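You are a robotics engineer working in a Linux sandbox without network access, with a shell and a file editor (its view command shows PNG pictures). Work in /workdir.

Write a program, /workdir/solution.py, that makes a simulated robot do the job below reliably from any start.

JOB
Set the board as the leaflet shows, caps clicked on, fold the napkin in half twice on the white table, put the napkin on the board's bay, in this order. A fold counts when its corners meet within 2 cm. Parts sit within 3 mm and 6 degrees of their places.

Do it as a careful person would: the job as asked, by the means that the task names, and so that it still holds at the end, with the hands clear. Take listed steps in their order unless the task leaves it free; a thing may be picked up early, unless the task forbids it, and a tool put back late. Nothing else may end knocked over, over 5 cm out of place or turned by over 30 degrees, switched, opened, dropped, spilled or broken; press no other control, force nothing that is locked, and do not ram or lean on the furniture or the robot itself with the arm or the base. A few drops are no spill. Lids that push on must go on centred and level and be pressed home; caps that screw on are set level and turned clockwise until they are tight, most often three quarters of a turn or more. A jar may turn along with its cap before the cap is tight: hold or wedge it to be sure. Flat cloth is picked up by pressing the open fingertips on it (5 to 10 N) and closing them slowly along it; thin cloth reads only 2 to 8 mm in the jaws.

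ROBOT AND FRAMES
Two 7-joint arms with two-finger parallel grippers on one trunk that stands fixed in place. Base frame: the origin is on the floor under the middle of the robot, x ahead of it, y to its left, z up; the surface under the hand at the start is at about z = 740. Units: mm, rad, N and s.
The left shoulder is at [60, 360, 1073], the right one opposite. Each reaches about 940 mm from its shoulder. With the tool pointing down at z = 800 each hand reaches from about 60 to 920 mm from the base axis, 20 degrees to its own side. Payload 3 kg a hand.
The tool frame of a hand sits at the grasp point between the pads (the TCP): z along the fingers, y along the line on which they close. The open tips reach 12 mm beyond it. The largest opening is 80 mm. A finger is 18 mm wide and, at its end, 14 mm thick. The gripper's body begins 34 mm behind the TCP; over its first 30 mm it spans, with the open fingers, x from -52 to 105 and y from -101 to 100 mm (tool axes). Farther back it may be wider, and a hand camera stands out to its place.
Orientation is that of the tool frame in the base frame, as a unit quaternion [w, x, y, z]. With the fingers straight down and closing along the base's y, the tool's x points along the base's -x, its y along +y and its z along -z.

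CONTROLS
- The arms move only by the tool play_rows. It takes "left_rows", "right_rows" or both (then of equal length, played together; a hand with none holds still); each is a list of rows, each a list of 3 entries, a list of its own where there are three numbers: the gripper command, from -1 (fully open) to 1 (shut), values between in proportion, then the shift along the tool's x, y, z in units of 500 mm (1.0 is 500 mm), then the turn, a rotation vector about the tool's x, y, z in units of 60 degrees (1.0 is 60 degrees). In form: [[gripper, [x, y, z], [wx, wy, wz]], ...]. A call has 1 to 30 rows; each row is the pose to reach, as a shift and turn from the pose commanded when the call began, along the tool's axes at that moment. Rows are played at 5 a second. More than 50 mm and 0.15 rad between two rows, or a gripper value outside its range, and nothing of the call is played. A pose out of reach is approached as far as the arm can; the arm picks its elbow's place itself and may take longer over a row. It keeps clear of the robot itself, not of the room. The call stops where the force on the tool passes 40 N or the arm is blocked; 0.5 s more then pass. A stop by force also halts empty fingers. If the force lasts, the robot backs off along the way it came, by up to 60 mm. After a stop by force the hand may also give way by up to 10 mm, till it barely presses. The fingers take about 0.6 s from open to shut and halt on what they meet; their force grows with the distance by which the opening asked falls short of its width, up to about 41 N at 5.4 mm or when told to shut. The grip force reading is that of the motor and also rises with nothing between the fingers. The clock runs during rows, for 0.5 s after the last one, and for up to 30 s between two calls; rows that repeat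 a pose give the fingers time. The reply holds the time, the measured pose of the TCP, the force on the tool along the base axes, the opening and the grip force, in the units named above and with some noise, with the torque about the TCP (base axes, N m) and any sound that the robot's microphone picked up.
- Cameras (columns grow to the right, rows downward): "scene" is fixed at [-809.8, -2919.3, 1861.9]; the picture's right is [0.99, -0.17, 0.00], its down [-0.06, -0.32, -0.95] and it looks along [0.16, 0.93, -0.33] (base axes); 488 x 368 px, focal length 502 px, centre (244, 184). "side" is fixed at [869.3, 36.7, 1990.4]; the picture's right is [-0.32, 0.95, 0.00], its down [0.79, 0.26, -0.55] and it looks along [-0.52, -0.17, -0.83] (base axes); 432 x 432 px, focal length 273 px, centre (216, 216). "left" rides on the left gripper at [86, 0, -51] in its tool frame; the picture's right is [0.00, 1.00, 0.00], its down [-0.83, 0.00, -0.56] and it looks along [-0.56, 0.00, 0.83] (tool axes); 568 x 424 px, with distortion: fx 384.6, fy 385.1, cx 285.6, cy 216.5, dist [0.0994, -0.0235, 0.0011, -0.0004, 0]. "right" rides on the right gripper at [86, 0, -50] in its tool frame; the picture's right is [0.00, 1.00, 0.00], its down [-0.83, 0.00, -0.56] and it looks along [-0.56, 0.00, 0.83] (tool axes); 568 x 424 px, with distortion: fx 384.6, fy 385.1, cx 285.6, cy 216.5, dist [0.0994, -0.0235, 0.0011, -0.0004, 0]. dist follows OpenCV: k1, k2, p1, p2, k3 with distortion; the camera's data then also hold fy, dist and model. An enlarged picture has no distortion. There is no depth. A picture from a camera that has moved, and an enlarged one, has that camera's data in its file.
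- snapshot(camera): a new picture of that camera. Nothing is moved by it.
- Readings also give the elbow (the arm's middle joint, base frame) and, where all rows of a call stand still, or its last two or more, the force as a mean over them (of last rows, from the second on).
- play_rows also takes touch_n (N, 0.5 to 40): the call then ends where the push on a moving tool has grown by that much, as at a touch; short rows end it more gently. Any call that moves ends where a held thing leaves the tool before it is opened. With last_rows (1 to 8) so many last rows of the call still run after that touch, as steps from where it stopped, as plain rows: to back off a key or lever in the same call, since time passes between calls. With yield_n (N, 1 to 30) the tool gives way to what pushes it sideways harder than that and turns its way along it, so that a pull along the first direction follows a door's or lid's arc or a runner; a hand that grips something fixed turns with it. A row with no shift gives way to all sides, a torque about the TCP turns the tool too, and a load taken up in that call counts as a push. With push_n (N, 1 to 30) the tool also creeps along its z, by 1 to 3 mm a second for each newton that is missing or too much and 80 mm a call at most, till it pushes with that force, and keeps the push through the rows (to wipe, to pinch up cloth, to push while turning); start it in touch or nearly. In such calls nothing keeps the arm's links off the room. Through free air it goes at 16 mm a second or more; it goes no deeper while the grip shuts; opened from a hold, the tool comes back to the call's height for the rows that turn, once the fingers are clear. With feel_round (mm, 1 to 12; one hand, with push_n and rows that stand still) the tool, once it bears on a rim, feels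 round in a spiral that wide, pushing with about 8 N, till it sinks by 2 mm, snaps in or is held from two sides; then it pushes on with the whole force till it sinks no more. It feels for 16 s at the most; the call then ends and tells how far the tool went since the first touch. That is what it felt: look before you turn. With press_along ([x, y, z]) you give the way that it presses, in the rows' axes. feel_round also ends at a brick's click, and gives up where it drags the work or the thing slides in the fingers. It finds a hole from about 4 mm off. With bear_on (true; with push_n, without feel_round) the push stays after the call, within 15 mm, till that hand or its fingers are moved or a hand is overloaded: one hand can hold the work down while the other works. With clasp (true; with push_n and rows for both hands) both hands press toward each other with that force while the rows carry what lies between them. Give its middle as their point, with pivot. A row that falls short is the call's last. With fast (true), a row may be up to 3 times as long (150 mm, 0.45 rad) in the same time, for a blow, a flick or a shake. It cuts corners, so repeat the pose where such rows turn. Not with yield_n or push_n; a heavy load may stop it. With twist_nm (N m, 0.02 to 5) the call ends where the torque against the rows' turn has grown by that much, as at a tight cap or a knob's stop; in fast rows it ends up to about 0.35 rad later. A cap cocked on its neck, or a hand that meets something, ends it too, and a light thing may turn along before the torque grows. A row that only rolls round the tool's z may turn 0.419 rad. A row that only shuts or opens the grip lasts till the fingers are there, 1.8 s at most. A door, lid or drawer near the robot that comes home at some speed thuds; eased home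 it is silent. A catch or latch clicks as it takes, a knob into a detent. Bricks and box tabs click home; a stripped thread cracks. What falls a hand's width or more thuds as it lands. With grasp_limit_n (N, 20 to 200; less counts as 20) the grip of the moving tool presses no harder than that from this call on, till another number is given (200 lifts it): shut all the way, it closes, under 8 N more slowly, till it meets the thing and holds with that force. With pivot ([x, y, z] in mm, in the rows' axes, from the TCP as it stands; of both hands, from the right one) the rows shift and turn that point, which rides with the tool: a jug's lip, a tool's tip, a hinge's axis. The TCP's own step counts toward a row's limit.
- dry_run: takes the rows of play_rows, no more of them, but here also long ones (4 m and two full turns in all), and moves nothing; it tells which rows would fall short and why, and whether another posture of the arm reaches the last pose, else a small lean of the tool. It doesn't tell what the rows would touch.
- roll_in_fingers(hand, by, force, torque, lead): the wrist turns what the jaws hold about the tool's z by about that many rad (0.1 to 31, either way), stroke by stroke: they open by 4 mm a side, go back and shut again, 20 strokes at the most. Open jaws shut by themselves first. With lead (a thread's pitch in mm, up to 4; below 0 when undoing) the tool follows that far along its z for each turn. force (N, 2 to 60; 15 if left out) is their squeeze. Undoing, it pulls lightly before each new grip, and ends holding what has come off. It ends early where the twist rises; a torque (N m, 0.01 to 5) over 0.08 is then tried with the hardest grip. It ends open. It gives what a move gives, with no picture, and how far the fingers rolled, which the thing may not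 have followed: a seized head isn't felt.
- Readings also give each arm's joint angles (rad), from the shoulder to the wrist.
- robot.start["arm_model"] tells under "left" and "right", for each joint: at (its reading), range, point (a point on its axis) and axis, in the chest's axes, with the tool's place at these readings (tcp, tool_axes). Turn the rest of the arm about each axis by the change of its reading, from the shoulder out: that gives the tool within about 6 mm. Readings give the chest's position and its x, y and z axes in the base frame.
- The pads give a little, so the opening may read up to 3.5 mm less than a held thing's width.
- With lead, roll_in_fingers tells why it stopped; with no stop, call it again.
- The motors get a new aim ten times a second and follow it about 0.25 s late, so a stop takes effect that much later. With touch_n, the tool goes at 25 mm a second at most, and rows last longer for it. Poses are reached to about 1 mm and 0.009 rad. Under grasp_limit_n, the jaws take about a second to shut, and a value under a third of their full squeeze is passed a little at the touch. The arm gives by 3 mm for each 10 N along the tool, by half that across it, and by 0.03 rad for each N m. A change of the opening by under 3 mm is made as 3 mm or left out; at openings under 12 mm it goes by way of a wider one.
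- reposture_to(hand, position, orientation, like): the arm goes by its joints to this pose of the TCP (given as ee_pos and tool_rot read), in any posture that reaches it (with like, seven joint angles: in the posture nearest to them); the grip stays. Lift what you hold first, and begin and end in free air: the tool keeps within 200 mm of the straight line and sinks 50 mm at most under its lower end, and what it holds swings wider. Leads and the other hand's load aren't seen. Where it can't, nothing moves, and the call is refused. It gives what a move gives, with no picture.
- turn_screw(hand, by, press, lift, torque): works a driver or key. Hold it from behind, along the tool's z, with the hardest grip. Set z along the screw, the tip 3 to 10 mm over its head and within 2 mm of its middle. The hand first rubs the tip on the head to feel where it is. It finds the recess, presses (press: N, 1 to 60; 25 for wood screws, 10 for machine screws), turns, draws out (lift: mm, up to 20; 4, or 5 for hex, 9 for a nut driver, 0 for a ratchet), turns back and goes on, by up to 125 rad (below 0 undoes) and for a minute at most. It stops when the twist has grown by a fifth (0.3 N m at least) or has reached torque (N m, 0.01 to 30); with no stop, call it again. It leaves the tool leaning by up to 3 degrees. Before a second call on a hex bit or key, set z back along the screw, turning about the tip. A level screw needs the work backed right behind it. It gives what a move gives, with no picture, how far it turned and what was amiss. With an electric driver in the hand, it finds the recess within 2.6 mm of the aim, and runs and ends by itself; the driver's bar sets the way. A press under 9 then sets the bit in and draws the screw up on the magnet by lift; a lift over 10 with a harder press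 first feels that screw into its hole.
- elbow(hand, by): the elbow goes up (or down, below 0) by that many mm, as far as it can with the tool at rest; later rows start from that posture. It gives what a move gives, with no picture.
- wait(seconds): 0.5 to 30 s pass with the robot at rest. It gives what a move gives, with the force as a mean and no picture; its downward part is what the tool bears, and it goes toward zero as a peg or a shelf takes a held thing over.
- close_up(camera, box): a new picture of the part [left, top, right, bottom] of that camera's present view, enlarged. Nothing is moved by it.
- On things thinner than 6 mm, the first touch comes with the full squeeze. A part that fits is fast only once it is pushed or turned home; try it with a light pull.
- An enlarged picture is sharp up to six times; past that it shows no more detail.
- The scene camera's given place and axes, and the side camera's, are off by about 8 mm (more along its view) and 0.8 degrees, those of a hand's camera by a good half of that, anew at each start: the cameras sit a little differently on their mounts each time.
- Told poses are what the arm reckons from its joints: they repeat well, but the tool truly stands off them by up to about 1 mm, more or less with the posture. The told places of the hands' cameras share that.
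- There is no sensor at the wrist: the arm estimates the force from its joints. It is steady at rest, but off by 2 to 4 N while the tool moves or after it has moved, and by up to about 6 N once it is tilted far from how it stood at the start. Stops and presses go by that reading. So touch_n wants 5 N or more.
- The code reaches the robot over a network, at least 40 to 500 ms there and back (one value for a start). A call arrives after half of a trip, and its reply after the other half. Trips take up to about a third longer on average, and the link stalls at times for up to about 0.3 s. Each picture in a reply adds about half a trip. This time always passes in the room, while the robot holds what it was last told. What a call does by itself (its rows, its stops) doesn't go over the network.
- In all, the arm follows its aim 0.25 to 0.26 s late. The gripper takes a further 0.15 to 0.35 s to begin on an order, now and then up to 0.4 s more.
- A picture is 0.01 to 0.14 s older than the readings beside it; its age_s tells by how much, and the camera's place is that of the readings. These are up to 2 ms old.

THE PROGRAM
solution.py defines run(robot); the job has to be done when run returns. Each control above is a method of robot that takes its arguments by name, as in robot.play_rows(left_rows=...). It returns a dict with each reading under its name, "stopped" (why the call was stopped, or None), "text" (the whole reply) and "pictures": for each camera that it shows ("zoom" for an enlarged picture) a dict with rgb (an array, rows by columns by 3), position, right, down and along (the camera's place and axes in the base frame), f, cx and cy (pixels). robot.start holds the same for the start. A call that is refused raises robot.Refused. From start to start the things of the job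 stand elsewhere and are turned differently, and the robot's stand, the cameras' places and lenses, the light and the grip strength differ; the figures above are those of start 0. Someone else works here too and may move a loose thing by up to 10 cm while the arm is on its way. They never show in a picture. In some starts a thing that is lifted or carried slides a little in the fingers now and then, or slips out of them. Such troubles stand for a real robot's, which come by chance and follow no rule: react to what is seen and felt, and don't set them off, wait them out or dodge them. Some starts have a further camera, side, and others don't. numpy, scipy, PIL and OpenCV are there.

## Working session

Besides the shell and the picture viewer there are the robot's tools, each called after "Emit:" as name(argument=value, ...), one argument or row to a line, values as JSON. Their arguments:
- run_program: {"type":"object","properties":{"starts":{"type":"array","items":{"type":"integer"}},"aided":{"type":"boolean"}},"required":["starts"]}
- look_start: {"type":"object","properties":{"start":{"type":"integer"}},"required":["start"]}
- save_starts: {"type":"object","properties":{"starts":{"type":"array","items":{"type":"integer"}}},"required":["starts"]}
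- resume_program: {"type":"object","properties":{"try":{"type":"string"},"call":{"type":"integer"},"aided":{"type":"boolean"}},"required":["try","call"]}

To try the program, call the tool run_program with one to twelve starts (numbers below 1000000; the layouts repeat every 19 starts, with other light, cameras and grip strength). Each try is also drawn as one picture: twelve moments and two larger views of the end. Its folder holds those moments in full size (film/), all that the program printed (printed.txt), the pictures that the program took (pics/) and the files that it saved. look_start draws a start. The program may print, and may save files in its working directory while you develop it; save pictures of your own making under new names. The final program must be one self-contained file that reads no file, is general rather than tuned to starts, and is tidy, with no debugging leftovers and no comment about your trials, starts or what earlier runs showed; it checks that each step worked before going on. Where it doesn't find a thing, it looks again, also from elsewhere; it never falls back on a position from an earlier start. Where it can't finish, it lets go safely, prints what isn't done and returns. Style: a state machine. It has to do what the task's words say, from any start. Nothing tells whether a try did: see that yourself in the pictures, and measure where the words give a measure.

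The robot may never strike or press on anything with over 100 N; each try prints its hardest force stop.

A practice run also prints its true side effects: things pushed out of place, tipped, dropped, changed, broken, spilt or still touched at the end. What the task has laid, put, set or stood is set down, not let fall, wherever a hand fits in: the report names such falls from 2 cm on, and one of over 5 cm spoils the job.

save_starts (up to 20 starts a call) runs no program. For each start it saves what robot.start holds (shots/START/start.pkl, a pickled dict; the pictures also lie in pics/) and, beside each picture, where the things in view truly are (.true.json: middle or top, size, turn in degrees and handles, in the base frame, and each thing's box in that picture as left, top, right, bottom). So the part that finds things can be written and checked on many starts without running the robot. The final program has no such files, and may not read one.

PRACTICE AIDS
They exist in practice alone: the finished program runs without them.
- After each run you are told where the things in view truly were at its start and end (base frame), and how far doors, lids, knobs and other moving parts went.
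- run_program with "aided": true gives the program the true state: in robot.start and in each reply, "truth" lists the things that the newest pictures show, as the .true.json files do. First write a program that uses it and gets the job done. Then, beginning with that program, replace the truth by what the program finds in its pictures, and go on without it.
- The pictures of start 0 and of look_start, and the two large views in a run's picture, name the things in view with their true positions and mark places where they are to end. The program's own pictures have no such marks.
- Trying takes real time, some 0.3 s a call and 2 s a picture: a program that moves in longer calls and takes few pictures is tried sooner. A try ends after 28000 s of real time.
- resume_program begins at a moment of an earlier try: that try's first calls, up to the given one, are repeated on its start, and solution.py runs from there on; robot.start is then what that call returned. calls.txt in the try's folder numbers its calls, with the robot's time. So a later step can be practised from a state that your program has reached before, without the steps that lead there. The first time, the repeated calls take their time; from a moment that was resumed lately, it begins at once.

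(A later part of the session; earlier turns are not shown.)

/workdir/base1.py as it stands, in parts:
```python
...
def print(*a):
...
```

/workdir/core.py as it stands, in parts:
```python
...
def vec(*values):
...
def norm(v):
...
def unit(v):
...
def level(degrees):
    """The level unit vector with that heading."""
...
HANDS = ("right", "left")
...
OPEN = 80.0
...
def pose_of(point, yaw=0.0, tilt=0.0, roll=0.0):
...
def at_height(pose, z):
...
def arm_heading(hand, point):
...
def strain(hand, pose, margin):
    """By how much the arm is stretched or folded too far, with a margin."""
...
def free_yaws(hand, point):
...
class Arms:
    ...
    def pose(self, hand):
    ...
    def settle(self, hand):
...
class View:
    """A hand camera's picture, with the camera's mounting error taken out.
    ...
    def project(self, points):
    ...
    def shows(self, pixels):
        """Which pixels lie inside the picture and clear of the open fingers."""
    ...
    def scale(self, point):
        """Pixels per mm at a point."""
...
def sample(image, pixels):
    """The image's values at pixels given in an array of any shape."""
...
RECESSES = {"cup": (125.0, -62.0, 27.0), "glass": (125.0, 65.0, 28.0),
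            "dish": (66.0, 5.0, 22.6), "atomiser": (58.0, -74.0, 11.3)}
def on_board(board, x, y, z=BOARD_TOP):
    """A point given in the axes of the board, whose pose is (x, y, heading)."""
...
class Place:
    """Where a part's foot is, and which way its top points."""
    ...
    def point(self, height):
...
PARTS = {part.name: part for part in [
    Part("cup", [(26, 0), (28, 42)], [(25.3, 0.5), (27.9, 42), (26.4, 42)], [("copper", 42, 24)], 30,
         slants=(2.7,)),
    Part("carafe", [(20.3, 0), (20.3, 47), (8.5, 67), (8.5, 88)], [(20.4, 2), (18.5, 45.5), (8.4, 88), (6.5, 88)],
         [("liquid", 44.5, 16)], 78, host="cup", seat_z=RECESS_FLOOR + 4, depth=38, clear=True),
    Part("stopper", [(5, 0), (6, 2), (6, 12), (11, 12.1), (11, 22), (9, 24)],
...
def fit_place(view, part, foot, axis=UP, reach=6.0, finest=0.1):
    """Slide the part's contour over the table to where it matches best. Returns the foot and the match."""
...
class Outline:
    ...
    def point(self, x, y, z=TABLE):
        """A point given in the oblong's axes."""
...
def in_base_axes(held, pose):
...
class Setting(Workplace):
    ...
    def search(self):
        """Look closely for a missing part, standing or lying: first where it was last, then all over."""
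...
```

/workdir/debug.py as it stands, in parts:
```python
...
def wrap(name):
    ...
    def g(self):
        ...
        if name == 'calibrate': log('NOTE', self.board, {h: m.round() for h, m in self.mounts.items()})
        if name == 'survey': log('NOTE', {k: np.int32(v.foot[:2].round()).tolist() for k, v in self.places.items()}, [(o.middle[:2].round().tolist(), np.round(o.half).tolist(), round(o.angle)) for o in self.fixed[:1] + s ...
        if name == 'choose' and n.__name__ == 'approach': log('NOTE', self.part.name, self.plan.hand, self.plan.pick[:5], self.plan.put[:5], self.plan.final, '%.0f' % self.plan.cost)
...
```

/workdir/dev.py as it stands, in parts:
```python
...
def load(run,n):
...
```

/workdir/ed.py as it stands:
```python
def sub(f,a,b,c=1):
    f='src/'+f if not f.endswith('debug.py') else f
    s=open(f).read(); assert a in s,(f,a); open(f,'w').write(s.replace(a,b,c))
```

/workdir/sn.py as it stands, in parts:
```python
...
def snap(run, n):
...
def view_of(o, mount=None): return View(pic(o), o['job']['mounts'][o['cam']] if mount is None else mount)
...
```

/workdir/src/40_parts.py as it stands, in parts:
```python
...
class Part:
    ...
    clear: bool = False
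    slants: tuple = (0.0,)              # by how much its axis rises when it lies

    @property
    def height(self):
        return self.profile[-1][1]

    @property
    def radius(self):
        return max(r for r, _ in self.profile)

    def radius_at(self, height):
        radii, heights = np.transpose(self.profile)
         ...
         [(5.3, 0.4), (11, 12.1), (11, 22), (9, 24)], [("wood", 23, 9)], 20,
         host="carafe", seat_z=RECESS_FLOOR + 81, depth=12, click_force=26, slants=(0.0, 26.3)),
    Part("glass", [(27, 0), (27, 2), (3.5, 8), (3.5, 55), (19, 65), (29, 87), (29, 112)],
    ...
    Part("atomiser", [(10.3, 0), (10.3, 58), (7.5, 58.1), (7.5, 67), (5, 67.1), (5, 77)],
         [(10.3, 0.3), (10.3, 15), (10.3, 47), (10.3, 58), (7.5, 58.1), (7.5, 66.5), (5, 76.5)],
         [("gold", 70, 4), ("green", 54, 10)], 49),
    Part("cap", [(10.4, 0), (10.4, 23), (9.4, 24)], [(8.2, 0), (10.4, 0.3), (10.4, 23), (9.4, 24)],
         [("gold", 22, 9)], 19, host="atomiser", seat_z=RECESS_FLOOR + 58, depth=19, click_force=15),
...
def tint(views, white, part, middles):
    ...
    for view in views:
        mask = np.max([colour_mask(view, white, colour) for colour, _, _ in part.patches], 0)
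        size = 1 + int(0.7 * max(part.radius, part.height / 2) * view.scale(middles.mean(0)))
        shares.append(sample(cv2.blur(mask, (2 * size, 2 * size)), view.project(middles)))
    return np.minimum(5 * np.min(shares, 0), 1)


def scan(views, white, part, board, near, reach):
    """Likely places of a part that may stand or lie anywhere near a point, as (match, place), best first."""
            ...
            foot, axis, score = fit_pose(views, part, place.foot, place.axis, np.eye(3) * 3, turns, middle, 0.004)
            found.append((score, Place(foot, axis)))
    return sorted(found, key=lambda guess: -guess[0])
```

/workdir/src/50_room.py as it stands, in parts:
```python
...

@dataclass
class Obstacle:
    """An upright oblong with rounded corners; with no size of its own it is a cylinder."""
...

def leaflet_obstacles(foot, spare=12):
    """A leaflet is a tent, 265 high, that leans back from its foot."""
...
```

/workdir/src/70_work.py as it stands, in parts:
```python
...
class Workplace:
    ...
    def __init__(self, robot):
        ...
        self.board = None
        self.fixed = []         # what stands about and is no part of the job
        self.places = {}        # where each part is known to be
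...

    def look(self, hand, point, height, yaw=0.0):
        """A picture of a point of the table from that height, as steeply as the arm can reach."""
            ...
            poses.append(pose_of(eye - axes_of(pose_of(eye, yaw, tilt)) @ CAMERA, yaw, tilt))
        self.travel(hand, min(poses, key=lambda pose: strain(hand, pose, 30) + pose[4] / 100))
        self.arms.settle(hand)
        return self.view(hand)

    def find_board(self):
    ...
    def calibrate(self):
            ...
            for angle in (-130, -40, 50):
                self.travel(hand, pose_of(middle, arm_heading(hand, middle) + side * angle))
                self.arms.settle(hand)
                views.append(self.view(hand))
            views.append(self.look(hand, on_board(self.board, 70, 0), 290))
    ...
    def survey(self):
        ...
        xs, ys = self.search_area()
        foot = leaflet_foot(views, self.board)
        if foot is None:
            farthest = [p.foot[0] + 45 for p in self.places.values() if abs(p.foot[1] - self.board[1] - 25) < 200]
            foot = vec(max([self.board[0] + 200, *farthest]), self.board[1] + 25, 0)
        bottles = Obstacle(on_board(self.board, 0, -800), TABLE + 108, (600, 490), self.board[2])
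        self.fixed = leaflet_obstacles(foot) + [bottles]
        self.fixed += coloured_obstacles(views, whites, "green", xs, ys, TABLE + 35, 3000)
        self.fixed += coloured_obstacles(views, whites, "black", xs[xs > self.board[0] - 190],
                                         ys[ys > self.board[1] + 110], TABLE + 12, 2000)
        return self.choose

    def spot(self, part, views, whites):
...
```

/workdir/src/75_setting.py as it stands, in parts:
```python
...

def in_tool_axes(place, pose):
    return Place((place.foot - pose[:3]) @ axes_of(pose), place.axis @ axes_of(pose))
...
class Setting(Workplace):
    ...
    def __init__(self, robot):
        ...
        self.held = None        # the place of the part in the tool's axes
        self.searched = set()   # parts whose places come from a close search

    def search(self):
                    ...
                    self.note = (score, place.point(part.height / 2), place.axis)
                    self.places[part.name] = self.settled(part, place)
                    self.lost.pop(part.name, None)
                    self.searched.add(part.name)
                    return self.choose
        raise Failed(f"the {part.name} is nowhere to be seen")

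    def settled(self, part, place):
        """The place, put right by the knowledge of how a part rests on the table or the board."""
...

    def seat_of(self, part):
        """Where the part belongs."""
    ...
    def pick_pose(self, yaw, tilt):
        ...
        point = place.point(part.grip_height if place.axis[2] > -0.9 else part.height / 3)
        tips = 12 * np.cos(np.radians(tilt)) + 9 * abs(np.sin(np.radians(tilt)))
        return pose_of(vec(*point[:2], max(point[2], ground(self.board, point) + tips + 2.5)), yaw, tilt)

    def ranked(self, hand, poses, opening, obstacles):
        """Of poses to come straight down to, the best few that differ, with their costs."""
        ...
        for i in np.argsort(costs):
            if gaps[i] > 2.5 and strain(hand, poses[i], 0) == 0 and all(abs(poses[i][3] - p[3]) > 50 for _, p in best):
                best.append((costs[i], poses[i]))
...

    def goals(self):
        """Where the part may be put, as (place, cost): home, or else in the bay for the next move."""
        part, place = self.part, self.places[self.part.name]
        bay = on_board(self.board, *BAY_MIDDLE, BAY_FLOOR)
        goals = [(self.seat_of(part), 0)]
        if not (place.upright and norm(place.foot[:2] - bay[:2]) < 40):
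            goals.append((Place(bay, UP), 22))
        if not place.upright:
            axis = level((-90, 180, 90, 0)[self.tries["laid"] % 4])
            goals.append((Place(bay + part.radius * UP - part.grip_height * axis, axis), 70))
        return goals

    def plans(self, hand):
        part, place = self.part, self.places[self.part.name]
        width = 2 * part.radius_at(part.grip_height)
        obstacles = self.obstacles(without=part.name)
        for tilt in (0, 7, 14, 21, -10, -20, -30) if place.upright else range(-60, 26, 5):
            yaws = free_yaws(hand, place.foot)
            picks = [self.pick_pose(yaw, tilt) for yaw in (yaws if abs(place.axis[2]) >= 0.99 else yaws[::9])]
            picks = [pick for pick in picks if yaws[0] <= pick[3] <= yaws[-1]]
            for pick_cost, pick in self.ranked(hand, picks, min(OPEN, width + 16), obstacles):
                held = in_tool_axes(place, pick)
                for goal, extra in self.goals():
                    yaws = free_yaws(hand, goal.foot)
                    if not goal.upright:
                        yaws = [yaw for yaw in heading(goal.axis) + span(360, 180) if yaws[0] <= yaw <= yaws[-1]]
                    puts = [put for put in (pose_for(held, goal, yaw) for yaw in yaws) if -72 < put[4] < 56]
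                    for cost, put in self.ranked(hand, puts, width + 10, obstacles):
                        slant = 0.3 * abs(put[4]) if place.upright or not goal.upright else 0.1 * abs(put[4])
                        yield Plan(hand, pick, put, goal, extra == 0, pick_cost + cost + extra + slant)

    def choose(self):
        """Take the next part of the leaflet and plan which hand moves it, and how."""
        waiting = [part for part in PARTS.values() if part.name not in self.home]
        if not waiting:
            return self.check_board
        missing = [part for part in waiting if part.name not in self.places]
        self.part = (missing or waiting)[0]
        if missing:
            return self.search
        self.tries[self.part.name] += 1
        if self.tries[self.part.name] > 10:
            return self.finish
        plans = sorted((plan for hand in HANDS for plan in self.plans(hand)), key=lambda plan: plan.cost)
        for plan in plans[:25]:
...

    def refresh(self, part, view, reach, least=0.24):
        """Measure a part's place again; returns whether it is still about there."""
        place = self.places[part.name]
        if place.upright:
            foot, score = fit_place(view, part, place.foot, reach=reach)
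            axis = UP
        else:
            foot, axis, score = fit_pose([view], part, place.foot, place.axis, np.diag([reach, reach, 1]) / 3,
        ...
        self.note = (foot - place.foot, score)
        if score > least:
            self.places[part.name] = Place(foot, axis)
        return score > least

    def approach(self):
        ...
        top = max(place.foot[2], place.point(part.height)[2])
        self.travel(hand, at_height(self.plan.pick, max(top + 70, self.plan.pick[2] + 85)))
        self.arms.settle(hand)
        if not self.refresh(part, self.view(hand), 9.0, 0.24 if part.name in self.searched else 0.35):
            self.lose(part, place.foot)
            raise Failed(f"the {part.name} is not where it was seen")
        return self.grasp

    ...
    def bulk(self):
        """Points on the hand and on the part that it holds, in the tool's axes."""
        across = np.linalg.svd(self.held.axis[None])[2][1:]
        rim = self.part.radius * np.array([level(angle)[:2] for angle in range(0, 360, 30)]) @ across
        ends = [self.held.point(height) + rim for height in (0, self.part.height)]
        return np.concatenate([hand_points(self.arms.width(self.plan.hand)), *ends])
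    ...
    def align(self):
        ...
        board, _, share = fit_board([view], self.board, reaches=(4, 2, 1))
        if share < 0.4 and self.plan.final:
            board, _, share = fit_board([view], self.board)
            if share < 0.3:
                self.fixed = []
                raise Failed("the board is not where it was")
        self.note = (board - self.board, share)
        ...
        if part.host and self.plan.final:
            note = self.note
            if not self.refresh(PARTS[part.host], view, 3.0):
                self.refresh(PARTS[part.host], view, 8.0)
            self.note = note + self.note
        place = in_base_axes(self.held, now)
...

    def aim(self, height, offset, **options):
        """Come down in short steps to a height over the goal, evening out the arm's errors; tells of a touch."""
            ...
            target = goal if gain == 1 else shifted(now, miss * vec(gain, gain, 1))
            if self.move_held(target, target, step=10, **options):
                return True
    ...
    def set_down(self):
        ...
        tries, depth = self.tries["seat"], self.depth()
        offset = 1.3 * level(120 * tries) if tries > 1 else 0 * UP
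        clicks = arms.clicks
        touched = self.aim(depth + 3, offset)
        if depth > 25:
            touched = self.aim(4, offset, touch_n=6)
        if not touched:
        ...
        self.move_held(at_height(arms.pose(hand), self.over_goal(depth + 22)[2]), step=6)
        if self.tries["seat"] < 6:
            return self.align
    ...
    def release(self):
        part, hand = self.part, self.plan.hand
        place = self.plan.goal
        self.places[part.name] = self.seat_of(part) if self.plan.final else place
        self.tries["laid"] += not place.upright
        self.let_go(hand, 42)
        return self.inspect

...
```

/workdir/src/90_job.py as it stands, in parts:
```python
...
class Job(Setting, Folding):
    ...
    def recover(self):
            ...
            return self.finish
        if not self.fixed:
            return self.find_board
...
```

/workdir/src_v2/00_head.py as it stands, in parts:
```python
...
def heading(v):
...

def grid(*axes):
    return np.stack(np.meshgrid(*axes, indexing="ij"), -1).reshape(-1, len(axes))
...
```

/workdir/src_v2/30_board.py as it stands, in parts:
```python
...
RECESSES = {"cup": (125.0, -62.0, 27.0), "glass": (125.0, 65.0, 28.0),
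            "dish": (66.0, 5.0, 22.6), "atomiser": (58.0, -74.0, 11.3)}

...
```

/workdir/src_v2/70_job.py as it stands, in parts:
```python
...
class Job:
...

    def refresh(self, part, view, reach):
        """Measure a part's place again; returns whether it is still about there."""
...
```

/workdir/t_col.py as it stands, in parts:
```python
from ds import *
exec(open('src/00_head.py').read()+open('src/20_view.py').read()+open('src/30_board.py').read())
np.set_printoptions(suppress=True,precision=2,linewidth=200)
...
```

```bash
cd /workdir; cat > t13.py <<'E'
from sn import *
import re,collections
FULL = {'cup': 'copper cup', 'carafe': 'small carafe', 'stopper': 'carafe stopper', 'glass': 'small martini glass', 'dish': 'olive dish', 'atomiser': 'vermouth atomiser', 'cap': 'atomiser cap'}
R_=collections.defaultdict(list)
for d in sorted(sum([glob.glob('runs/'+a+'*') for a in sys.argv[1:]],[])):
    log=open(d+'/log.txt').read(); done=set(); TB=None
    for f in sorted(glob.glob(d+'/snap*.pkl'))[:6]:
        for t in pickle.load(open(f,'rb')).get('truth',[]):
            if t['name']=='martini board': TB=vec(*t['centre'][:2],t['yaw']+90)
    if TB is None: continue
    for n,st in re.findall(r'SHOT (\d+) \w+ (align|grasp|inspect)',log):
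        n=int(n); o=pickle.load(open(d+'/snap%03d.pkl'%n,'rb')); name=o['job']['part']; T={t['name']:t for t in o['truth']}
        t=T.get(FULL[name]); h=o['cam']; pose=o['job']['poses'][h]; R=np.c_[level(pose[3]),level(pose[3]+90)][:2]; P=PARTS[name]
        if not t or t.get('tilt',0)>2 or (name,st) in done: continue
        if st=='align' and t['centre'][0]<TB[0]: continue
        done.add((name,st)); v=view_of(o)
        if st=='align':
            est=in_base_axes(Place(*o['job']['held']),pose).point(P.height/2); R_[name,'held'].append((est-t['centre'])[:2]@R)
            nx=pickle.load(open(d+'/snap%03d.pkl'%(n+1),'rb'))['job']
            if P.host and FULL[P.host] in T and P.host in nx['places']: se=nx['places'][P.host][0]-T[FULL[P.host]]['centre']
            elif not P.host: se=on_board(nx['board'],*RECESSES[name][:2])-on_board(TB,*RECESSES[name][:2])
            else: continue
            R_[name,'seat'].append(se[:2]@R); R_[name,'net'].append(R_[name,'seat'][-1]-R_[name,'held'][-1])
        else:
            f,s=fit_place(v,P,o['job']['places'][name][0],reach=3.)
            if norm((f-t['centre'])[:2])<4: R_[name,st].append((f-t['centre'])[:2]@R)
for name in PARTS:
    print(name,*['| %s n%d %s sd %s'%(k,len(R_[name,k]),np.mean(R_[name,k],0),np.std(R_[name,k],0)) for k in ('grasp','held','seat','net','inspect') if R_[name,k]])
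E
python t13.py 03[457]
```

```text
cup | grasp n16 [0.1 0.2] sd [0.6 1. ] | held n16 [ 0.2 -0.1] sd [0.7 0.6] | seat n16 [0.  0.4] sd [0.9 1. ] | net n16 [-0.2  0.5] sd [0.6 0.7] | inspect n16 [-0.2  0.1] sd [0.9 0.8]
carafe | grasp n16 [0.  0.3] sd [0.9 1. ] | held n16 [-0.2  0. ] sd [0.9 0.5] | seat n16 [0.1 0.3] sd [1.  1.1] | net n16 [0.3 0.3] sd [0.6 0.8] | inspect n16 [0.2 0.3] sd [0.8 1.1]
stopper | grasp n15 [0.3 0.2] sd [1. 1.] | held n11 [0.5 0.2] sd [1.3 0.5] | seat n11 [0.2 0.2] sd [0.8 1.1] | net n11 [-0.3  0.1] sd [1.  0.8] | inspect n15 [0.8 0.3] sd [1.  0.9]
glass | grasp n11 [0.2 0.1] sd [0.8 0.7] | held n11 [ 0.1 -0.2] sd [0.8 0.5] | seat n11 [0.2 0.1] sd [0.6 0.9] | net n11 [0.1 0.3] sd [0.4 0.8] | inspect n11 [0. 0.] sd [0.6 0.9]
dish | grasp n8 [-0.1  0.3] sd [0.8 1. ] | held n9 [ 0.3 -0. ] sd [0.7 0.4] | seat n9 [0.2 0.2] sd [0.8 0.8] | net n9 [-0.   0.2] sd [0.8 0.7] | inspect n10 [-0.1  0.8] sd [0.8 0.8]
atomiser | grasp n10 [-0.4  0.4] sd [0.8 1.2] | held n10 [-0.6  0.2] sd [0.6 0.7] | seat n10 [0.4 0.4] sd [0.6 1.1] | net n10 [1.  0.2] sd [0.6 0.9] | inspect n10 [-0.4  0.2] sd [0.6 1.2]
cap | grasp n8 [0.7 0.5] sd [0.9 0.8] | held n8 [0.7 0. ] sd [0.8 0.4] | seat n8 [-0.4  0.2] sd [0.8 1. ] | net n8 [-1.1  0.2] sd [0.6 1. ] | inspect n8 [ 0.6 -0.1] sd [0.6 0.8]
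```

```bash
cd /workdir; grep -E "^  t=4(1[5-9]|2[0-9]|3[0-9])\.|STATE (put_back|recover)" runs/037_start653/log.txt | head -14 | cut -c1-170; python - <<'E'
from sn import *
for n in (52,54):
    o=snap('037_start653',n); print(o['job']['poses']['left'], o['state']['left_joint angles'] if 'left_joint angles' in o['state'] else '', o['job']['held'])
E
python sn.py 037_start653 2 0.7 52 54
```

```text
STATE recover dish t=285 real=449
STATE recover cap t=378 real=602
  t=417.4 [24]  l [528.9, -215.6, 883.6] F=[-2.2, 0.3, 1.9] T=[0.04, -0.2, 0.3] w=18.6 gf=29.3
  t=419.3 [6]  l [519.2, -277.7, 870.8] F=[-2.7, -0.2, 1.5] T=[0.09, -0.23, 0.52] w=18.6 gf=29.2
  t=420.3 [2]  l [519.4, -277.7, 870.9] F=[-2.5, -0.4, 1.5] T=[0.1, -0.22, 0.53] w=18.6 gf=29.1
STATE recover cap t=420 real=670
STATE put_back cap t=420 real=670
  t=421.7 [2]  l [519.5, -278.0, 885.0] F=[-2.8, -1.1, 0.9] T=[0.15, -0.24, 0.57] w=18.6 gf=29.2
  t=427.1 [24]  l [573.2, 56.2, 779.2] F=[-1.0, 2.3, 2.8] T=[-0.48, -0.04, 0.0] w=18.6 gf=29.0
  t=429.5 [9]  l [590.3, 156.7, 779.2] F=[0.5, 1.8, 1.3] T=[-0.35, 0.24, -0.14] w=18.6 gf=29.1
  t=430.6 [2]  l [590.4, 156.7, 779.2] F=[0.5, 1.9, 1.1] T=[-0.34, 0.25, -0.14] w=18.6 gf=29.0
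  t=432.1 [2]  l [589.3, 155.5, 772.1] F=[0.2, 1.6, 1.1] T=[-0.41, 0.2, -0.09] w=18.6 gf=29.1
  t=433.1 [2]  l [590.1, 155.7, 769.0] F=[-2.1, 1.6, 8.0] T=[-0.34, 0.21, -0.11] w=18.6 gf=29.0
  t=434.1 [2]  l [590.7, 155.5, 768.4] F=[-5.2, 3.8, 26.0] T=[-0.22, 0.28, -0.09] w=18.6 gf=29.1
[590.3 156.7 799.3 -77.6 -35.    0.3] [0.314, 0.703, 0.204, 1.78, -0.632, 1.194, -0.457] None
[590.4 156.7 779.2 -78.7 -35.1  -0.6] [0.267, 0.756, 0.255, 1.759, -0.681, 1.194, -0.44] (array([11.8,  0. , 17. ]), array([-0.8, -0. , -0.6]))
```

View /workdir/v/a.png

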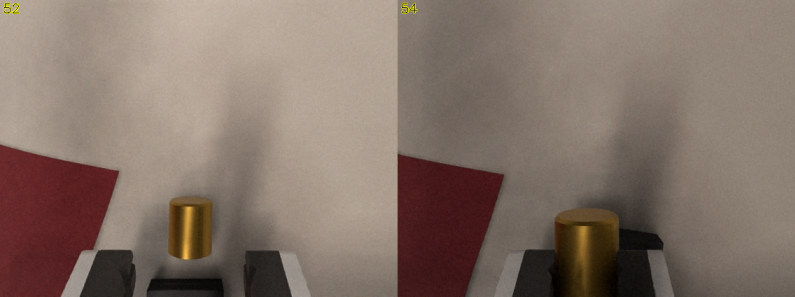

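```bash
cd /workdir; grep "NOTE {" runs/037_start653/log.txt | head -1 | cut -c150-; python - <<'E'
from sn import *
for n in (14,16,48,49,51,52,54,55,57):
    o=snap('037_start653',n); print(n,[(t['centre'],t['yaw'],t.get('tilt')) for t in o['truth'] if 'small holder' in t['name']])
E
grep -A9 "SHOT 52" runs/037_start653/log.txt | cut -c1-170
```

```text
170]} [([842.0, -190.0], [99, 250], -4), ([489.0, 377.0], [184.0, 53.0], 2), ([605.0, 89.0], [19.0, 52.0], 13)]
14 []
16 [([603.0, 88.0, 746.0], -77.0, 0)]
48 [([603.0, 88.0, 746.0], -77.0, 0)]
49 [([603.0, 88.0, 746.0], -77.0, 0)]
51 [([603.0, 88.0, 746.0], -77.0, 0)]
52 [([603.0, 88.0, 746.0], -77.0, 0)]
54 [([603.0, 119.0, 746.0], -86.0, 0)]
55 [([604.0, 119.0, 746.0], -87.0, 0)]
57 [([604.0, 119.0, 746.0], -87.0, 0)]
  SHOT 52 left grasp [588.0, 165.0, 750.0] tilt 88
  t=408.9 [9] {'touch_n': 8} l [590.2, 156.1, 757.6] F=[0.1, 2.4, 2.8] T=[-0.55, 0.14, -0.16] w=36.9 gf=0.1
  t=410.3 [2] {'grasp_limit_n': 28} l [590.1, 156.1, 757.5] F=[-0.1, 2.2, 2.9] T=[-0.54, 0.1, -0.18] w=18.6 gf=29.1
NOTE grasp cap [0.31, -0.03, -0.01] 0.41
STATE carry cap t=410 real=646
  t=412.0 [5]  l [590.4, 156.7, 794.1] F=[-0.9, 1.5, 2.9] T=[-0.52, 0.17, -0.46] w=18.6 gf=29.2
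  t=417.4 [24]  l [528.9, -215.6, 883.6] F=[-2.2, 0.3, 1.9] T=[0.04, -0.2, 0.3] w=18.6 gf=29.3
  t=419.3 [6]  l [519.2, -277.7, 870.8] F=[-2.7, -0.2, 1.5] T=[0.09, -0.23, 0.52] w=18.6 gf=29.2
STATE align cap t=419 real=666
  t=420.3 [2]  l [519.4, -277.7, 870.9] F=[-2.5, -0.4, 1.5] T=[0.1, -0.22, 0.53] w=18.6 gf=29.1
```

```bash
cd /workdir; cat > t14.py <<'E'
from sn import *
import re
M=pickle.load(open('mounts.pkl','rb')); ims=[]
for d in sorted(glob.glob('runs/029*')+glob.glob('runs/030*')+glob.glob('runs/03[67]*')):
    s=int(re.search(r'start(\d+)',d).group(1))
    if s%19!=5: continue
    for f in sorted(glob.glob(d+'/snap*.pkl')):
        o=pickle.load(open(f,'rb')); t=[t for t in o.get('truth',[]) if t['name']=='atomiser cap']
        if not t: continue
        p=list(o['pictures'].values())[0]; v=View(p,o['job']['mounts'][o['cam']] if 'job' in o else np.zeros(7)); m=np.array(t[0]['centre'])
        px=v.project(m)
        if v.scale(m)<1.25 or not v.shows(px): continue
        h=int(28*v.scale(m)); q=np.int32(px); im=cv2.copyMakeBorder(np.uint8(v.rgb),h,h,h,h,0)[q[1]:q[1]+2*h,q[0]:q[0]+2*h]
        ims.append(label(cv2.resize(im,(200,200),interpolation=cv2.INTER_CUBIC),'%d:%s %.0f'%(s,f[-7:-4],np.degrees(np.arccos(unit(v.eye-m)[2])))))
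print(len(ims)); sheet(ims[:21],7)
E
python t14.py
```

```text
1
```

View /workdir/v/a.png

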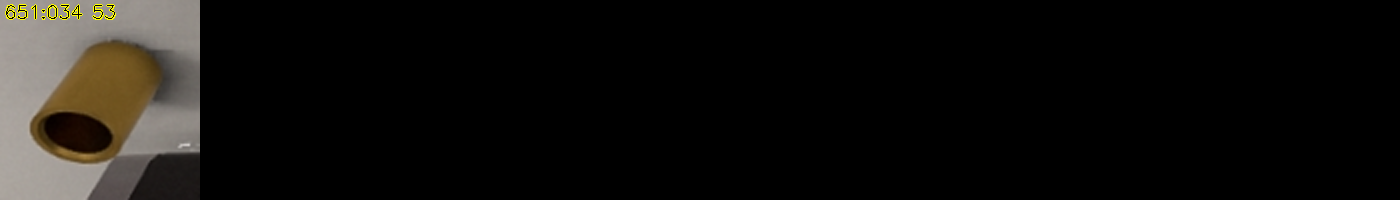

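```bash
cd /workdir; cp -r src src_v3; python - <<'E'
from ed import sub
# ---- parts
sub('40_parts.py','''    slants: tuple = (0.0,)              # by how much its axis rises when it lies
''','''    slants: tuple = (0.0,)              # by how much its axis rises when it lies
''')
sub('40_parts.py','''    def radius_at(self, height):''','''    @property
    def steady(self):
        """The lean from which it surely comes back to stand."""
        return 0.55 * np.degrees(np.arctan2(self.profile[0][0], 0.55 * self.height))

    def radius_at(self, height):''')
sub('40_parts.py','''         [(10.3, 0.3), (10.3, 15), (10.3, 47), (10.3, 58), (7.5, 58.1), (7.5, 66.5), (5, 76.5)],''',
'''         [(10.3, 0), (10.3, 14.4), (10.3, 46.4), (10.3, 57.4), (7.5, 58.1), (7.5, 65.9), (5, 75.9)],''')
sub('40_parts.py','[(8.2, 0), (10.4, 0.3), (10.4, 23), (9.4, 24)]','[(8.2, 0), (10.4, 0.8), (10.4, 23.5), (9.4, 24.5)]')
sub('30_board.py','"atomiser": (58.0,','"atomiser": (57.7,')
sub('40_parts.py','''        mask = np.max([colour_mask(view, white, colour) for colour, _, _ in part.patches], 0)
''','''        mask = np.max([colour_mask(view, white, colour) for colour, _, _ in part.patches], 0)
        if part.patches[0][0] == "wood":
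            yellow = np.maximum(view.rgb @ np.float32(vec(0, 1, -1) / white), 0)
            mask = mask * (cv2.blur(yellow, (5, 5)) > 1.4 * cv2.blur(yellow, (121, 121)))
''')
sub('40_parts.py','''def scan(views''','''def settled(part, place, board):
    """The place as it must be if the part rests freely on the table or the board; None if it does not."""
    middle = place.point(part.height / 2)
    rest = max(part.resting_places([heading(place.axis)]), key=lambda rest: rest.axis @ place.axis)
    rest = Place(rest.foot + vec(*middle[:2], ground(board, middle)), rest.axis)
    alike = rest.axis @ place.axis > (0.99 if part.height > 25 else 0.97)
    return rest if alike and norm(rest.point(part.height / 2) - middle) < 4 else None


def wrong_way_round(view, cap, place):
    """Whether the end of the cap that faces the camera is open where it should be shut, or the reverse."""
    mouth_shows = (view.eye - place.foot) @ place.axis < 0
    shade = np.log(view.rgb[..., :2].sum(2) + 20)
    end = place.point(0 if mouth_shows else cap.height)
    inside, rim = (sample(shade, view.project(end + circle(place.axis, radius))) for radius in (4.0, 9.0))
    return (np.median(abs(inside - np.median(rim))) > 0.3) != mouth_shows


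def scan(views''')
sub('40_parts.py','''            found.append((score, Place(foot, axis)))''','''            rest = settled(part, Place(foot, axis), board)
            found.append((score, rest) if rest else (0.8 * score, Place(foot, axis)))''')
sub('00_head.py','''def grid(''','''def circle(axis, radius):
    """Points on a circle round an axis through the origin."""
    return radius * np.array([level(angle)[:2] for angle in range(0, 360, 20)]) @ np.linalg.svd(axis[None])[2][1:]


def grid(''')
sub('70_work.py','''        self.fixed = leaflet_obstacles(foot) + [bottles]
''','''        self.fixed = leaflet_obstacles(foot, spare) + leaflet_obstacles(vec(*on_board(self.board, 295, -520)[:2], 0), 5) + [bottles]
''')
sub('70_work.py','''        foot = leaflet_foot(views, self.board)
        if foot is None:''','''        foot, spare = leaflet_foot(views, self.board), 12
        if foot is None:''')
sub('70_work.py','''            foot = vec(max([self.board[0] + 200, *farthest]), self.board[1] + 25, 0)''','''            foot, spare = vec(max([self.board[0] + 200, *farthest]), self.board[1] + 55, 0), 55''')
sub('50_room.py','def leaflet_obstacles(foot, spare=12):','def leaflet_obstacles(foot, spare):')
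sub('debug.py','self.fixed[:1] + self.fixed[9:]','self.fixed[:1] + self.fixed[17:]') if False else None
s=open('debug.py').read().replace('self.fixed[9:]','self.fixed[17:]'); open('debug.py','w').write(s)

# ---- setting
f='75_setting.py'
s=open('src/'+f).read()
a=s.index('    def settled(self'); b=s.index('    def seat_of')
s=s[:a]+'''    def examine(self):
        """Look at a part closely from two sides, to tell whether it stands, lies or is upside down."""
        part = self.part
        middle = self.places[part.name].point(part.height / 2)
        options = []
        for hand in HANDS:
            poses = [pose_of(middle + (90 + part.height) * UP - 45 * level(yaw), yaw, tilt)
                     for yaw in free_yaws(hand, middle)[::2] for tilt in (0, 15)]
            poses = self.ranked(hand, poses, OPEN, self.obstacles(), apart=65)
            options.append((sum(cost - 100 for cost, _ in poses), hand, [pose for _, pose in poses]))
        _, hand, poses = min(options, key=lambda option: option[0])
        self.doubtful.discard(part.name)
        if poses:
            views = [self.look_from(hand, pose) for pose in poses]
            found = scan(views, self.whites[hand], part, self.board, middle, 12 + part.height / 2)
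            self.note = tuple(x for score, place in found[:3] for x in (score, place.point(part.height / 2), place.axis))
            if not found or found[0][0] < 0.27:
                self.lose(part, middle)
                raise Failed(f"the {part.name} is not where it was seen")
            self.places[part.name] = found[0][1]
        return self.choose

'''+s[b:]
a=s.index('    def goals(self'); b=s.index('    def choose')
s=s[:a]+'''    def goals(self):
        """Where the part may be put, as (point, lean of its axis, cost, whether that is its place).

        A part that has to be turned over need not be brought quite upright: its weight does the rest.
        """
        part, place = self.part, self.places[self.part.name]
        bay = on_board(self.board, *BAY_MIDDLE, BAY_FLOOR)
        here = place.point(part.height / 2)
        here = vec(*here[:2], ground(self.board, here))
        goals = [(self.seat_of(part).foot, 0, 0, True)]
        if place.upright:
            return goals + [(bay, 0, 22, False)] * bool(norm(here - bay) > 40)
        for point, cost in ((here, 20), (bay, 25)):
            goals += [(point, lean, cost + abs(lean), False) for lean in part.steady * span(1, 0.25)]
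        lying = [(bay, 90)] + [(here, 80)] * (max(part.slants) > 10)
        return goals + [(point, sign * lean, cost + lean - 90, False)
                        for point, cost in lying for sign in (-1, 1) for lean in (90, 100, 105, 110)]

    def put_pose(self, held, point, lean, yaw):
        """The pose that holds the part on a point with that lean; a lying part may have to drop a little."""
        rest = self.part.resting(turn("z", yaw) @ turn("y", lean) @ UP)
        pose = pose_for(held, Place(point + rest.foot, rest.axis), yaw)
        return at_height(pose, max(pose[2], point[2] + tips_depth(pose[4]) + 4)) if abs(lean) >= 90 else pose

    def plans(self, hand):
        part, place = self.part, self.places[self.part.name]
        width = 2 * part.radius_at(part.grip_height)
        obstacles = self.obstacles(without=part.name)
        for tilt in (0, 7, 14, 21, -10, -20, -30) if place.upright else range(-60, 31, 5):
            yaws = free_yaws(hand, place.foot)
            picks = [self.pick_pose(yaw, tilt) for yaw in (yaws if abs(place.axis[2]) >= 0.99 else yaws[::9])]
            picks = [pick for pick in picks if yaws[0] <= pick[3] <= yaws[-1]]
            for pick_cost, pick in self.ranked(hand, picks, min(OPEN, width + 16), obstacles):
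                held = in_tool_axes(place, pick)
                for point, lean, extra, final in self.goals():
                    slant = self.put_pose(held, point, lean, 0)[4]
                    if not (-40 < slant < 28 if final else -62 < slant < 36):
                        continue
                    yaws = free_yaws(hand, point)[::1 if place.upright else 3]
                    puts = [self.put_pose(held, point, lean, yaw) for yaw in yaws]
                    for cost, put in self.ranked(hand, puts, width + 10, obstacles):
                        cost += pick_cost + extra + (0.3 if final or place.upright else 0.05) * abs(slant)
                        yield Plan(hand, pick, put, in_base_axes(held, put), final, cost)

'''+s[b:]
open('src/'+f,'w').write(s)
sub(f,"self.searched = set()   # parts whose places come from a close search",'self.doubtful = {"stopper", "cap"}      # parts of which it is not sure which way up they are')
sub(f,'''                    self.places[part.name] = self.settled(part, place)
                    self.lost.pop(part.name, None)
                    self.searched.add(part.name)
                    return self.choose''','''                    self.places[part.name] = place
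                    self.lost.pop(part.name, None)
                    self.doubtful.add(part.name)
                    return self.choose''')
sub(f,'''        tips = 12 * np.cos(np.radians(tilt)) + 9 * abs(np.sin(np.radians(tilt)))
        return pose_of(vec(*point[:2], max(point[2], ground(self.board, point) + tips + 2.5)), yaw, tilt)''',
'''        return pose_of(vec(*point[:2], max(point[2], ground(self.board, point) + tips_depth(tilt) + 2.5)), yaw, tilt)''')
sub(f,'''def in_tool_axes(''','''def tips_depth(tilt):
    """How far the fingertips reach below the grasp point."""
    return 12 * np.cos(np.radians(tilt)) + 9 * abs(np.sin(np.radians(tilt)))


def in_tool_axes(''')
sub(f,'def ranked(self, hand, poses, opening, obstacles):','def ranked(self, hand, poses, opening, obstacles, apart=50):')
sub(f,'abs(poses[i][3] - p[3]) > 50','abs(poses[i][3] - p[3]) > apart')
sub(f,'''            return self.search
        self.tries[self.part.name] += 1
        if self.tries[self.part.name] > 10:''','''            return self.search
        if self.part.name in self.doubtful:
            return self.examine
        self.tries[self.part.name] += 1
        if self.tries[self.part.name] > 12:''')
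sub(f,'def refresh(self, part, view, reach, least=0.24):','def refresh(self, part, view, reach):')
sub(f,'''        if place.upright:
            foot, score = fit_place(view, part, place.foot, reach=reach)
            axis = UP
''','''        if abs(place.axis[2]) > 0.99:
            foot, score = fit_place(view, part, place.foot, place.axis, reach)
            axis = place.axis
''')
sub(f,'''        if score > least:
            self.places[part.name] = Place(foot, axis)
        return score > least''','''        if score > part.least_match:
            self.places[part.name] = Place(foot, axis)
        return score > part.least_match''')
sub('40_parts.py','''    slants: tuple''','''    least_match: float = 0.28           # below this, what a close picture shows is not the part
    slants: tuple''')
sub('40_parts.py','click_force=26, slants=(0.0, 26.3))','click_force=26, least_match=0.2,\n         slants=(0.0, 26.3))')
sub(f,'''        self.travel(hand, at_height(self.plan.pick, max(top + 70, self.plan.pick[2] + 85)))
        self.arms.settle(hand)
        if not self.refresh(part, self.view(hand), 9.0, 0.24 if part.name in self.searched else 0.35):
            self.lose(part, place.foot)
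            raise Failed(f"the {part.name} is not where it was seen")
        return self.grasp''','''        hover = at_height(self.plan.pick, max(top + 70, self.plan.pick[2] + 85))
        view = self.look_from(hand, pose_of(hover[:3], hover[3], max(hover[4], 0)))
        if not self.refresh(part, view, 9.0):
            self.lose(part, place.foot)
            raise Failed(f"the {part.name} is not where it was seen")
        place = self.places[part.name]
        if part.name == "cap" and wrong_way_round(view, part, place):
            self.places[part.name] = Place(place.point(part.height), -place.axis)
            return self.choose
        self.travel(hand, hover)
        return self.grasp''')
sub('70_work.py','''    def look(self, hand''','''    def look_from(self, hand, pose):
        self.travel(hand, pose)
        self.arms.settle(hand)
        return self.view(hand)

    def look(self, hand''')
sub('70_work.py','''        self.travel(hand, min(poses, key=lambda pose: strain(hand, pose, 30) + pose[4] / 100))
        self.arms.settle(hand)
        return self.view(hand)
''','''        return self.look_from(hand, min(poses, key=lambda pose: strain(hand, pose, 30) + pose[4] / 100))
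''')
sub('70_work.py','''                self.travel(hand, pose_of(middle, arm_heading(hand, middle) + side * angle))
                self.arms.settle(hand)
                views.append(self.view(hand))''','''                views.append(self.look_from(hand, pose_of(middle, arm_heading(hand, middle) + side * angle)))''')
sub(f,'''        across = np.linalg.svd(self.held.axis[None])[2][1:]
        rim = self.part.radius * np.array([level(angle)[:2] for angle in range(0, 360, 30)]) @ across
        ends = [self.held.point(height) + rim for height in (0, self.part.height)]''','''        ends = [self.held.point(height) + circle(self.held.axis, self.part.radius) for height in (0, self.part.height)]''')
sub(f,'''        if share < 0.4 and self.plan.final:
            board, _, share = fit_board([view], self.board)
            if share < 0.3:
                self.fixed = []
                raise Failed("the board is not where it was")''','''        if share < 0.4 and self.plan.final and not part.host:
            board, _, share = fit_board([view], self.board)
            if share < 0.3:
                self.surveyed = False
                raise Failed("the board is not where it was")''')
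sub('70_work.py','''        self.fixed = []  ''','''        self.surveyed = False
        self.fixed = []  ''')
sub('70_work.py','''TABLE + 12, 2000)
        return self.choose''','''TABLE + 12, 2000)
        self.surveyed = True
        return self.choose''')
sub('90_job.py','if not self.fixed:','if not self.surveyed:')
sub(f,'''            note = self.note
            if not self.refresh(PARTS[part.host], view, 3.0):
                self.refresh(PARTS[part.host], view, 8.0)
''','''            note = self.note
            self.refresh(PARTS[part.host], view, 3.0)
''')
sub(f,'''    def aim(self, height, offset, **options):''','''    def aim(self, height, offset):''')
sub(f,'if self.move_held(target, target, step=10, **options):','if self.move_held(target, target, step=10, touch_n=7):')
sub(f,'''        offset = 1.3 * level(120 * tries) if tries > 1 else 0 * UP
''','''        offset = turn("z", self.plan.put[3]) @ vec(*RETRY_OFFSETS[tries], 0)
''')
sub(f,'''        if depth > 25:
            touched = self.aim(4, offset, touch_n=6)''','''        if depth > 25 and not touched:
            touched = self.aim(4, offset)''')
sub(f,'if self.tries["seat"] < 6:','if self.tries["seat"] < len(RETRY_OFFSETS):')
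sub(f,'''@dataclass
class Plan:''','''RETRY_OFFSETS = [(0, 0), (0, 0), (-1.3, 0), (1.3, 0), (0, 1.3), (0, -1.3)]     # ahead of the hand, and to its left


@dataclass
class Plan:''')
sub(f,'''        place = self.plan.goal
        self.places[part.name] = self.seat_of(part) if self.plan.final else place
        self.tries["laid"] += not place.upright
        self.let_go(hand, 42)
        return self.inspect''','''        place = self.places[part.name] = self.seat_of(part) if self.plan.final else self.plan.goal
        self.let_go(hand, 42)
        if place.axis[2] > 0.999:
            return self.inspect
        self.doubtful.add(part.name)
        return self.choose''')
E
./build.sh; cat > t15.py <<'E'
# offline: stopper search in the bay, open-end test
from sn import *
import re,time
for s,ns in ((649,(47,48)),(651,(39,40)),(655,(36,37)),(654,(28,29))):
    O=[snap('037_start%d'%s,n) for n in ns]; V=[view_of(o) for o in O]; j=O[0]['job']; t=[t for t in O[0]['truth'] if 'stopper' in t['name']][0]['centre']; t0=time.time()
    f=scan(V,j['whites'][O[0]['cam']],PARTS['stopper'],j['board'],vec(*t),140)
    print(s,t,'%.0fs'%(time.time()-t0),[(round(a,2),p.point(12).round().tolist(),round(p.axis[2],2)) for a,p in f[:3]])
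for d in sorted(glob.glob('runs/03[457]*')):
    for n,st in re.findall(r'SHOT (\d+) \w+ (approach|inspect)',open(d+'/log.txt').read()):
        o=pickle.load(open(d+'/snap%03d.pkl'%int(n),'rb')); j=o['job']
        if j['part']!='cap': continue
        v=view_of(o); p=Place(*j['places']['cap']); t=[t for t in o['truth'] if 'atomiser cap' in t['name']]
        if not t or '653' in d and int(n)>60: continue
        if p.upright: f,sc=fit_place(v,PARTS['cap'],p.foot,reach=9.); p=Place(f,UP)
        else: f,a,sc=fit_pose([v],PARTS['cap'],p.foot,p.axis,np.diag([3,3,.3]),[6*UP],p.point(12)); p=Place(f,a)
        m=(v.eye-p.foot)@p.axis<0; sh=np.log(v.rgb[...,:2].sum(2)+20); i,r=(sample(sh,v.project(p.point(0 if m else 24)+circle(p.axis,q))) for q in (4,9))
        print(d[-3:],n,st[:3],'tilt',t[0].get('tilt'),'m%.2f'%sc,'diff %.2f'%np.median(abs(i-np.median(r))),wrong_way_round(v,PARTS['cap'],p),end=' | ')
E
python t15.py; echo; python t13.py 03[457] | grep -E "atom|cap" | cut -c1-60,170-
```

```text
649 [599.0, -59.0, 765.0] 8s [(0.42, [723.0, -134.0, 771.0], np.float64(0.44)), (0.39, [598.0, -58.0, 765.0], np.float64(1.0)), (0.35, [682.0, 25.0, 763.0], np.float64(0.44))]
651 [499.0, -161.0, 765.0] 8s [(0.41, [622.0, -235.0, 771.0], np.float64(0.44)), (0.37, [497.0, -162.0, 765.0], np.float64(1.0)), (0.36, [416.0, -46.0, 750.0], np.float64(0.44))]
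655 [551.0, -109.0, 765.0] 7s [(0.42, [551.0, -107.0, 765.0], np.float64(1.0)), (0.41, [674.0, -185.0, 771.0], np.float64(0.44)), (0.33, [631.0, -195.0, 763.0], np.float64(0.44))]
654 [671.0, 9.0, 753.0] 6s [(0.47, [671.0, 7.0, 752.0], np.float64(1.0)), (0.32, [672.0, 3.0, 753.0], np.float64(0.86)), (0.32, [674.0, 4.0, 752.0], np.float64(0.85))]
577 44 app tilt 88 m0.29 diff 0.25 False | 577 49 ins tilt 180 m0.28 diff 0.27 False | 583 52 app tilt 0 m0.39 diff 0.03 False | 583 55 ins tilt 0 m0.41 diff 0.02 False | 583 56 ins tilt 0 m0.38 diff 0.03 False | 586 51 app tilt 1 m0.44 diff 0.01 False | 586 54 ins tilt 0 m0.42 diff 0.02 False | 586 55 ins tilt 0 m0.42 diff 0.04 False | 587 50 app tilt 0 m0.55 diff 0.04 False | 587 53 ins tilt 0 m0.58 diff 0.08 False | 587 54 app tilt 0 m0.40 diff 0.03 False | 587 57 ins tilt 0 m0.48 diff 0.03 False | 587 58 ins tilt 0 m0.46 diff 0.02 False | 590 50 app tilt 1 m0.39 diff 0.02 False | 590 53 ins tilt 0 m0.45 diff 0.03 False | 590 54 ins tilt 0 m0.43 diff 0.02 False | 647 44 app tilt 1 m0.38 diff 0.03 False | 647 47 ins tilt 0 m0.42 diff 0.03 False | 647 48 ins tilt 0 m0.44 diff 0.02 False | 648 44 app tilt 0 m0.51 diff 0.11 False | 648 47 ins tilt 0 m0.46 diff 0.01 False | 648 48 ins tilt 0 m0.44 diff 0.01 False | 650 73 app tilt 0 m0.45 diff 0.02 False | 650 76 ins tilt 0 m0.44 diff 0.02 False | 650 77 ins tilt 0 m0.44 diff 0.03 False | 653 48 app tilt 88 m0.29 diff 0.24 False | 653 51 app tilt 88 m0.45 diff 0.02 True | 653 57 app tilt 88 m0.48 diff 0.94 True | 662 62 app tilt 1 m0.42 diff 0.02 False | 662 65 ins tilt 0 m0.44 diff 0.02 False | 662 66 ins tilt 0 m0.42 diff 0.03 False | 
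atomiser | grasp n10 [0.1 0.5] sd [0.8 1.2] | held n10 [-0.6.2] sd [0.6 1.1]
cap | grasp n8 [0.3 0.5] sd [0.9 0.8] | held n8 [0.7 0. ] sd0.6 0.8]
```

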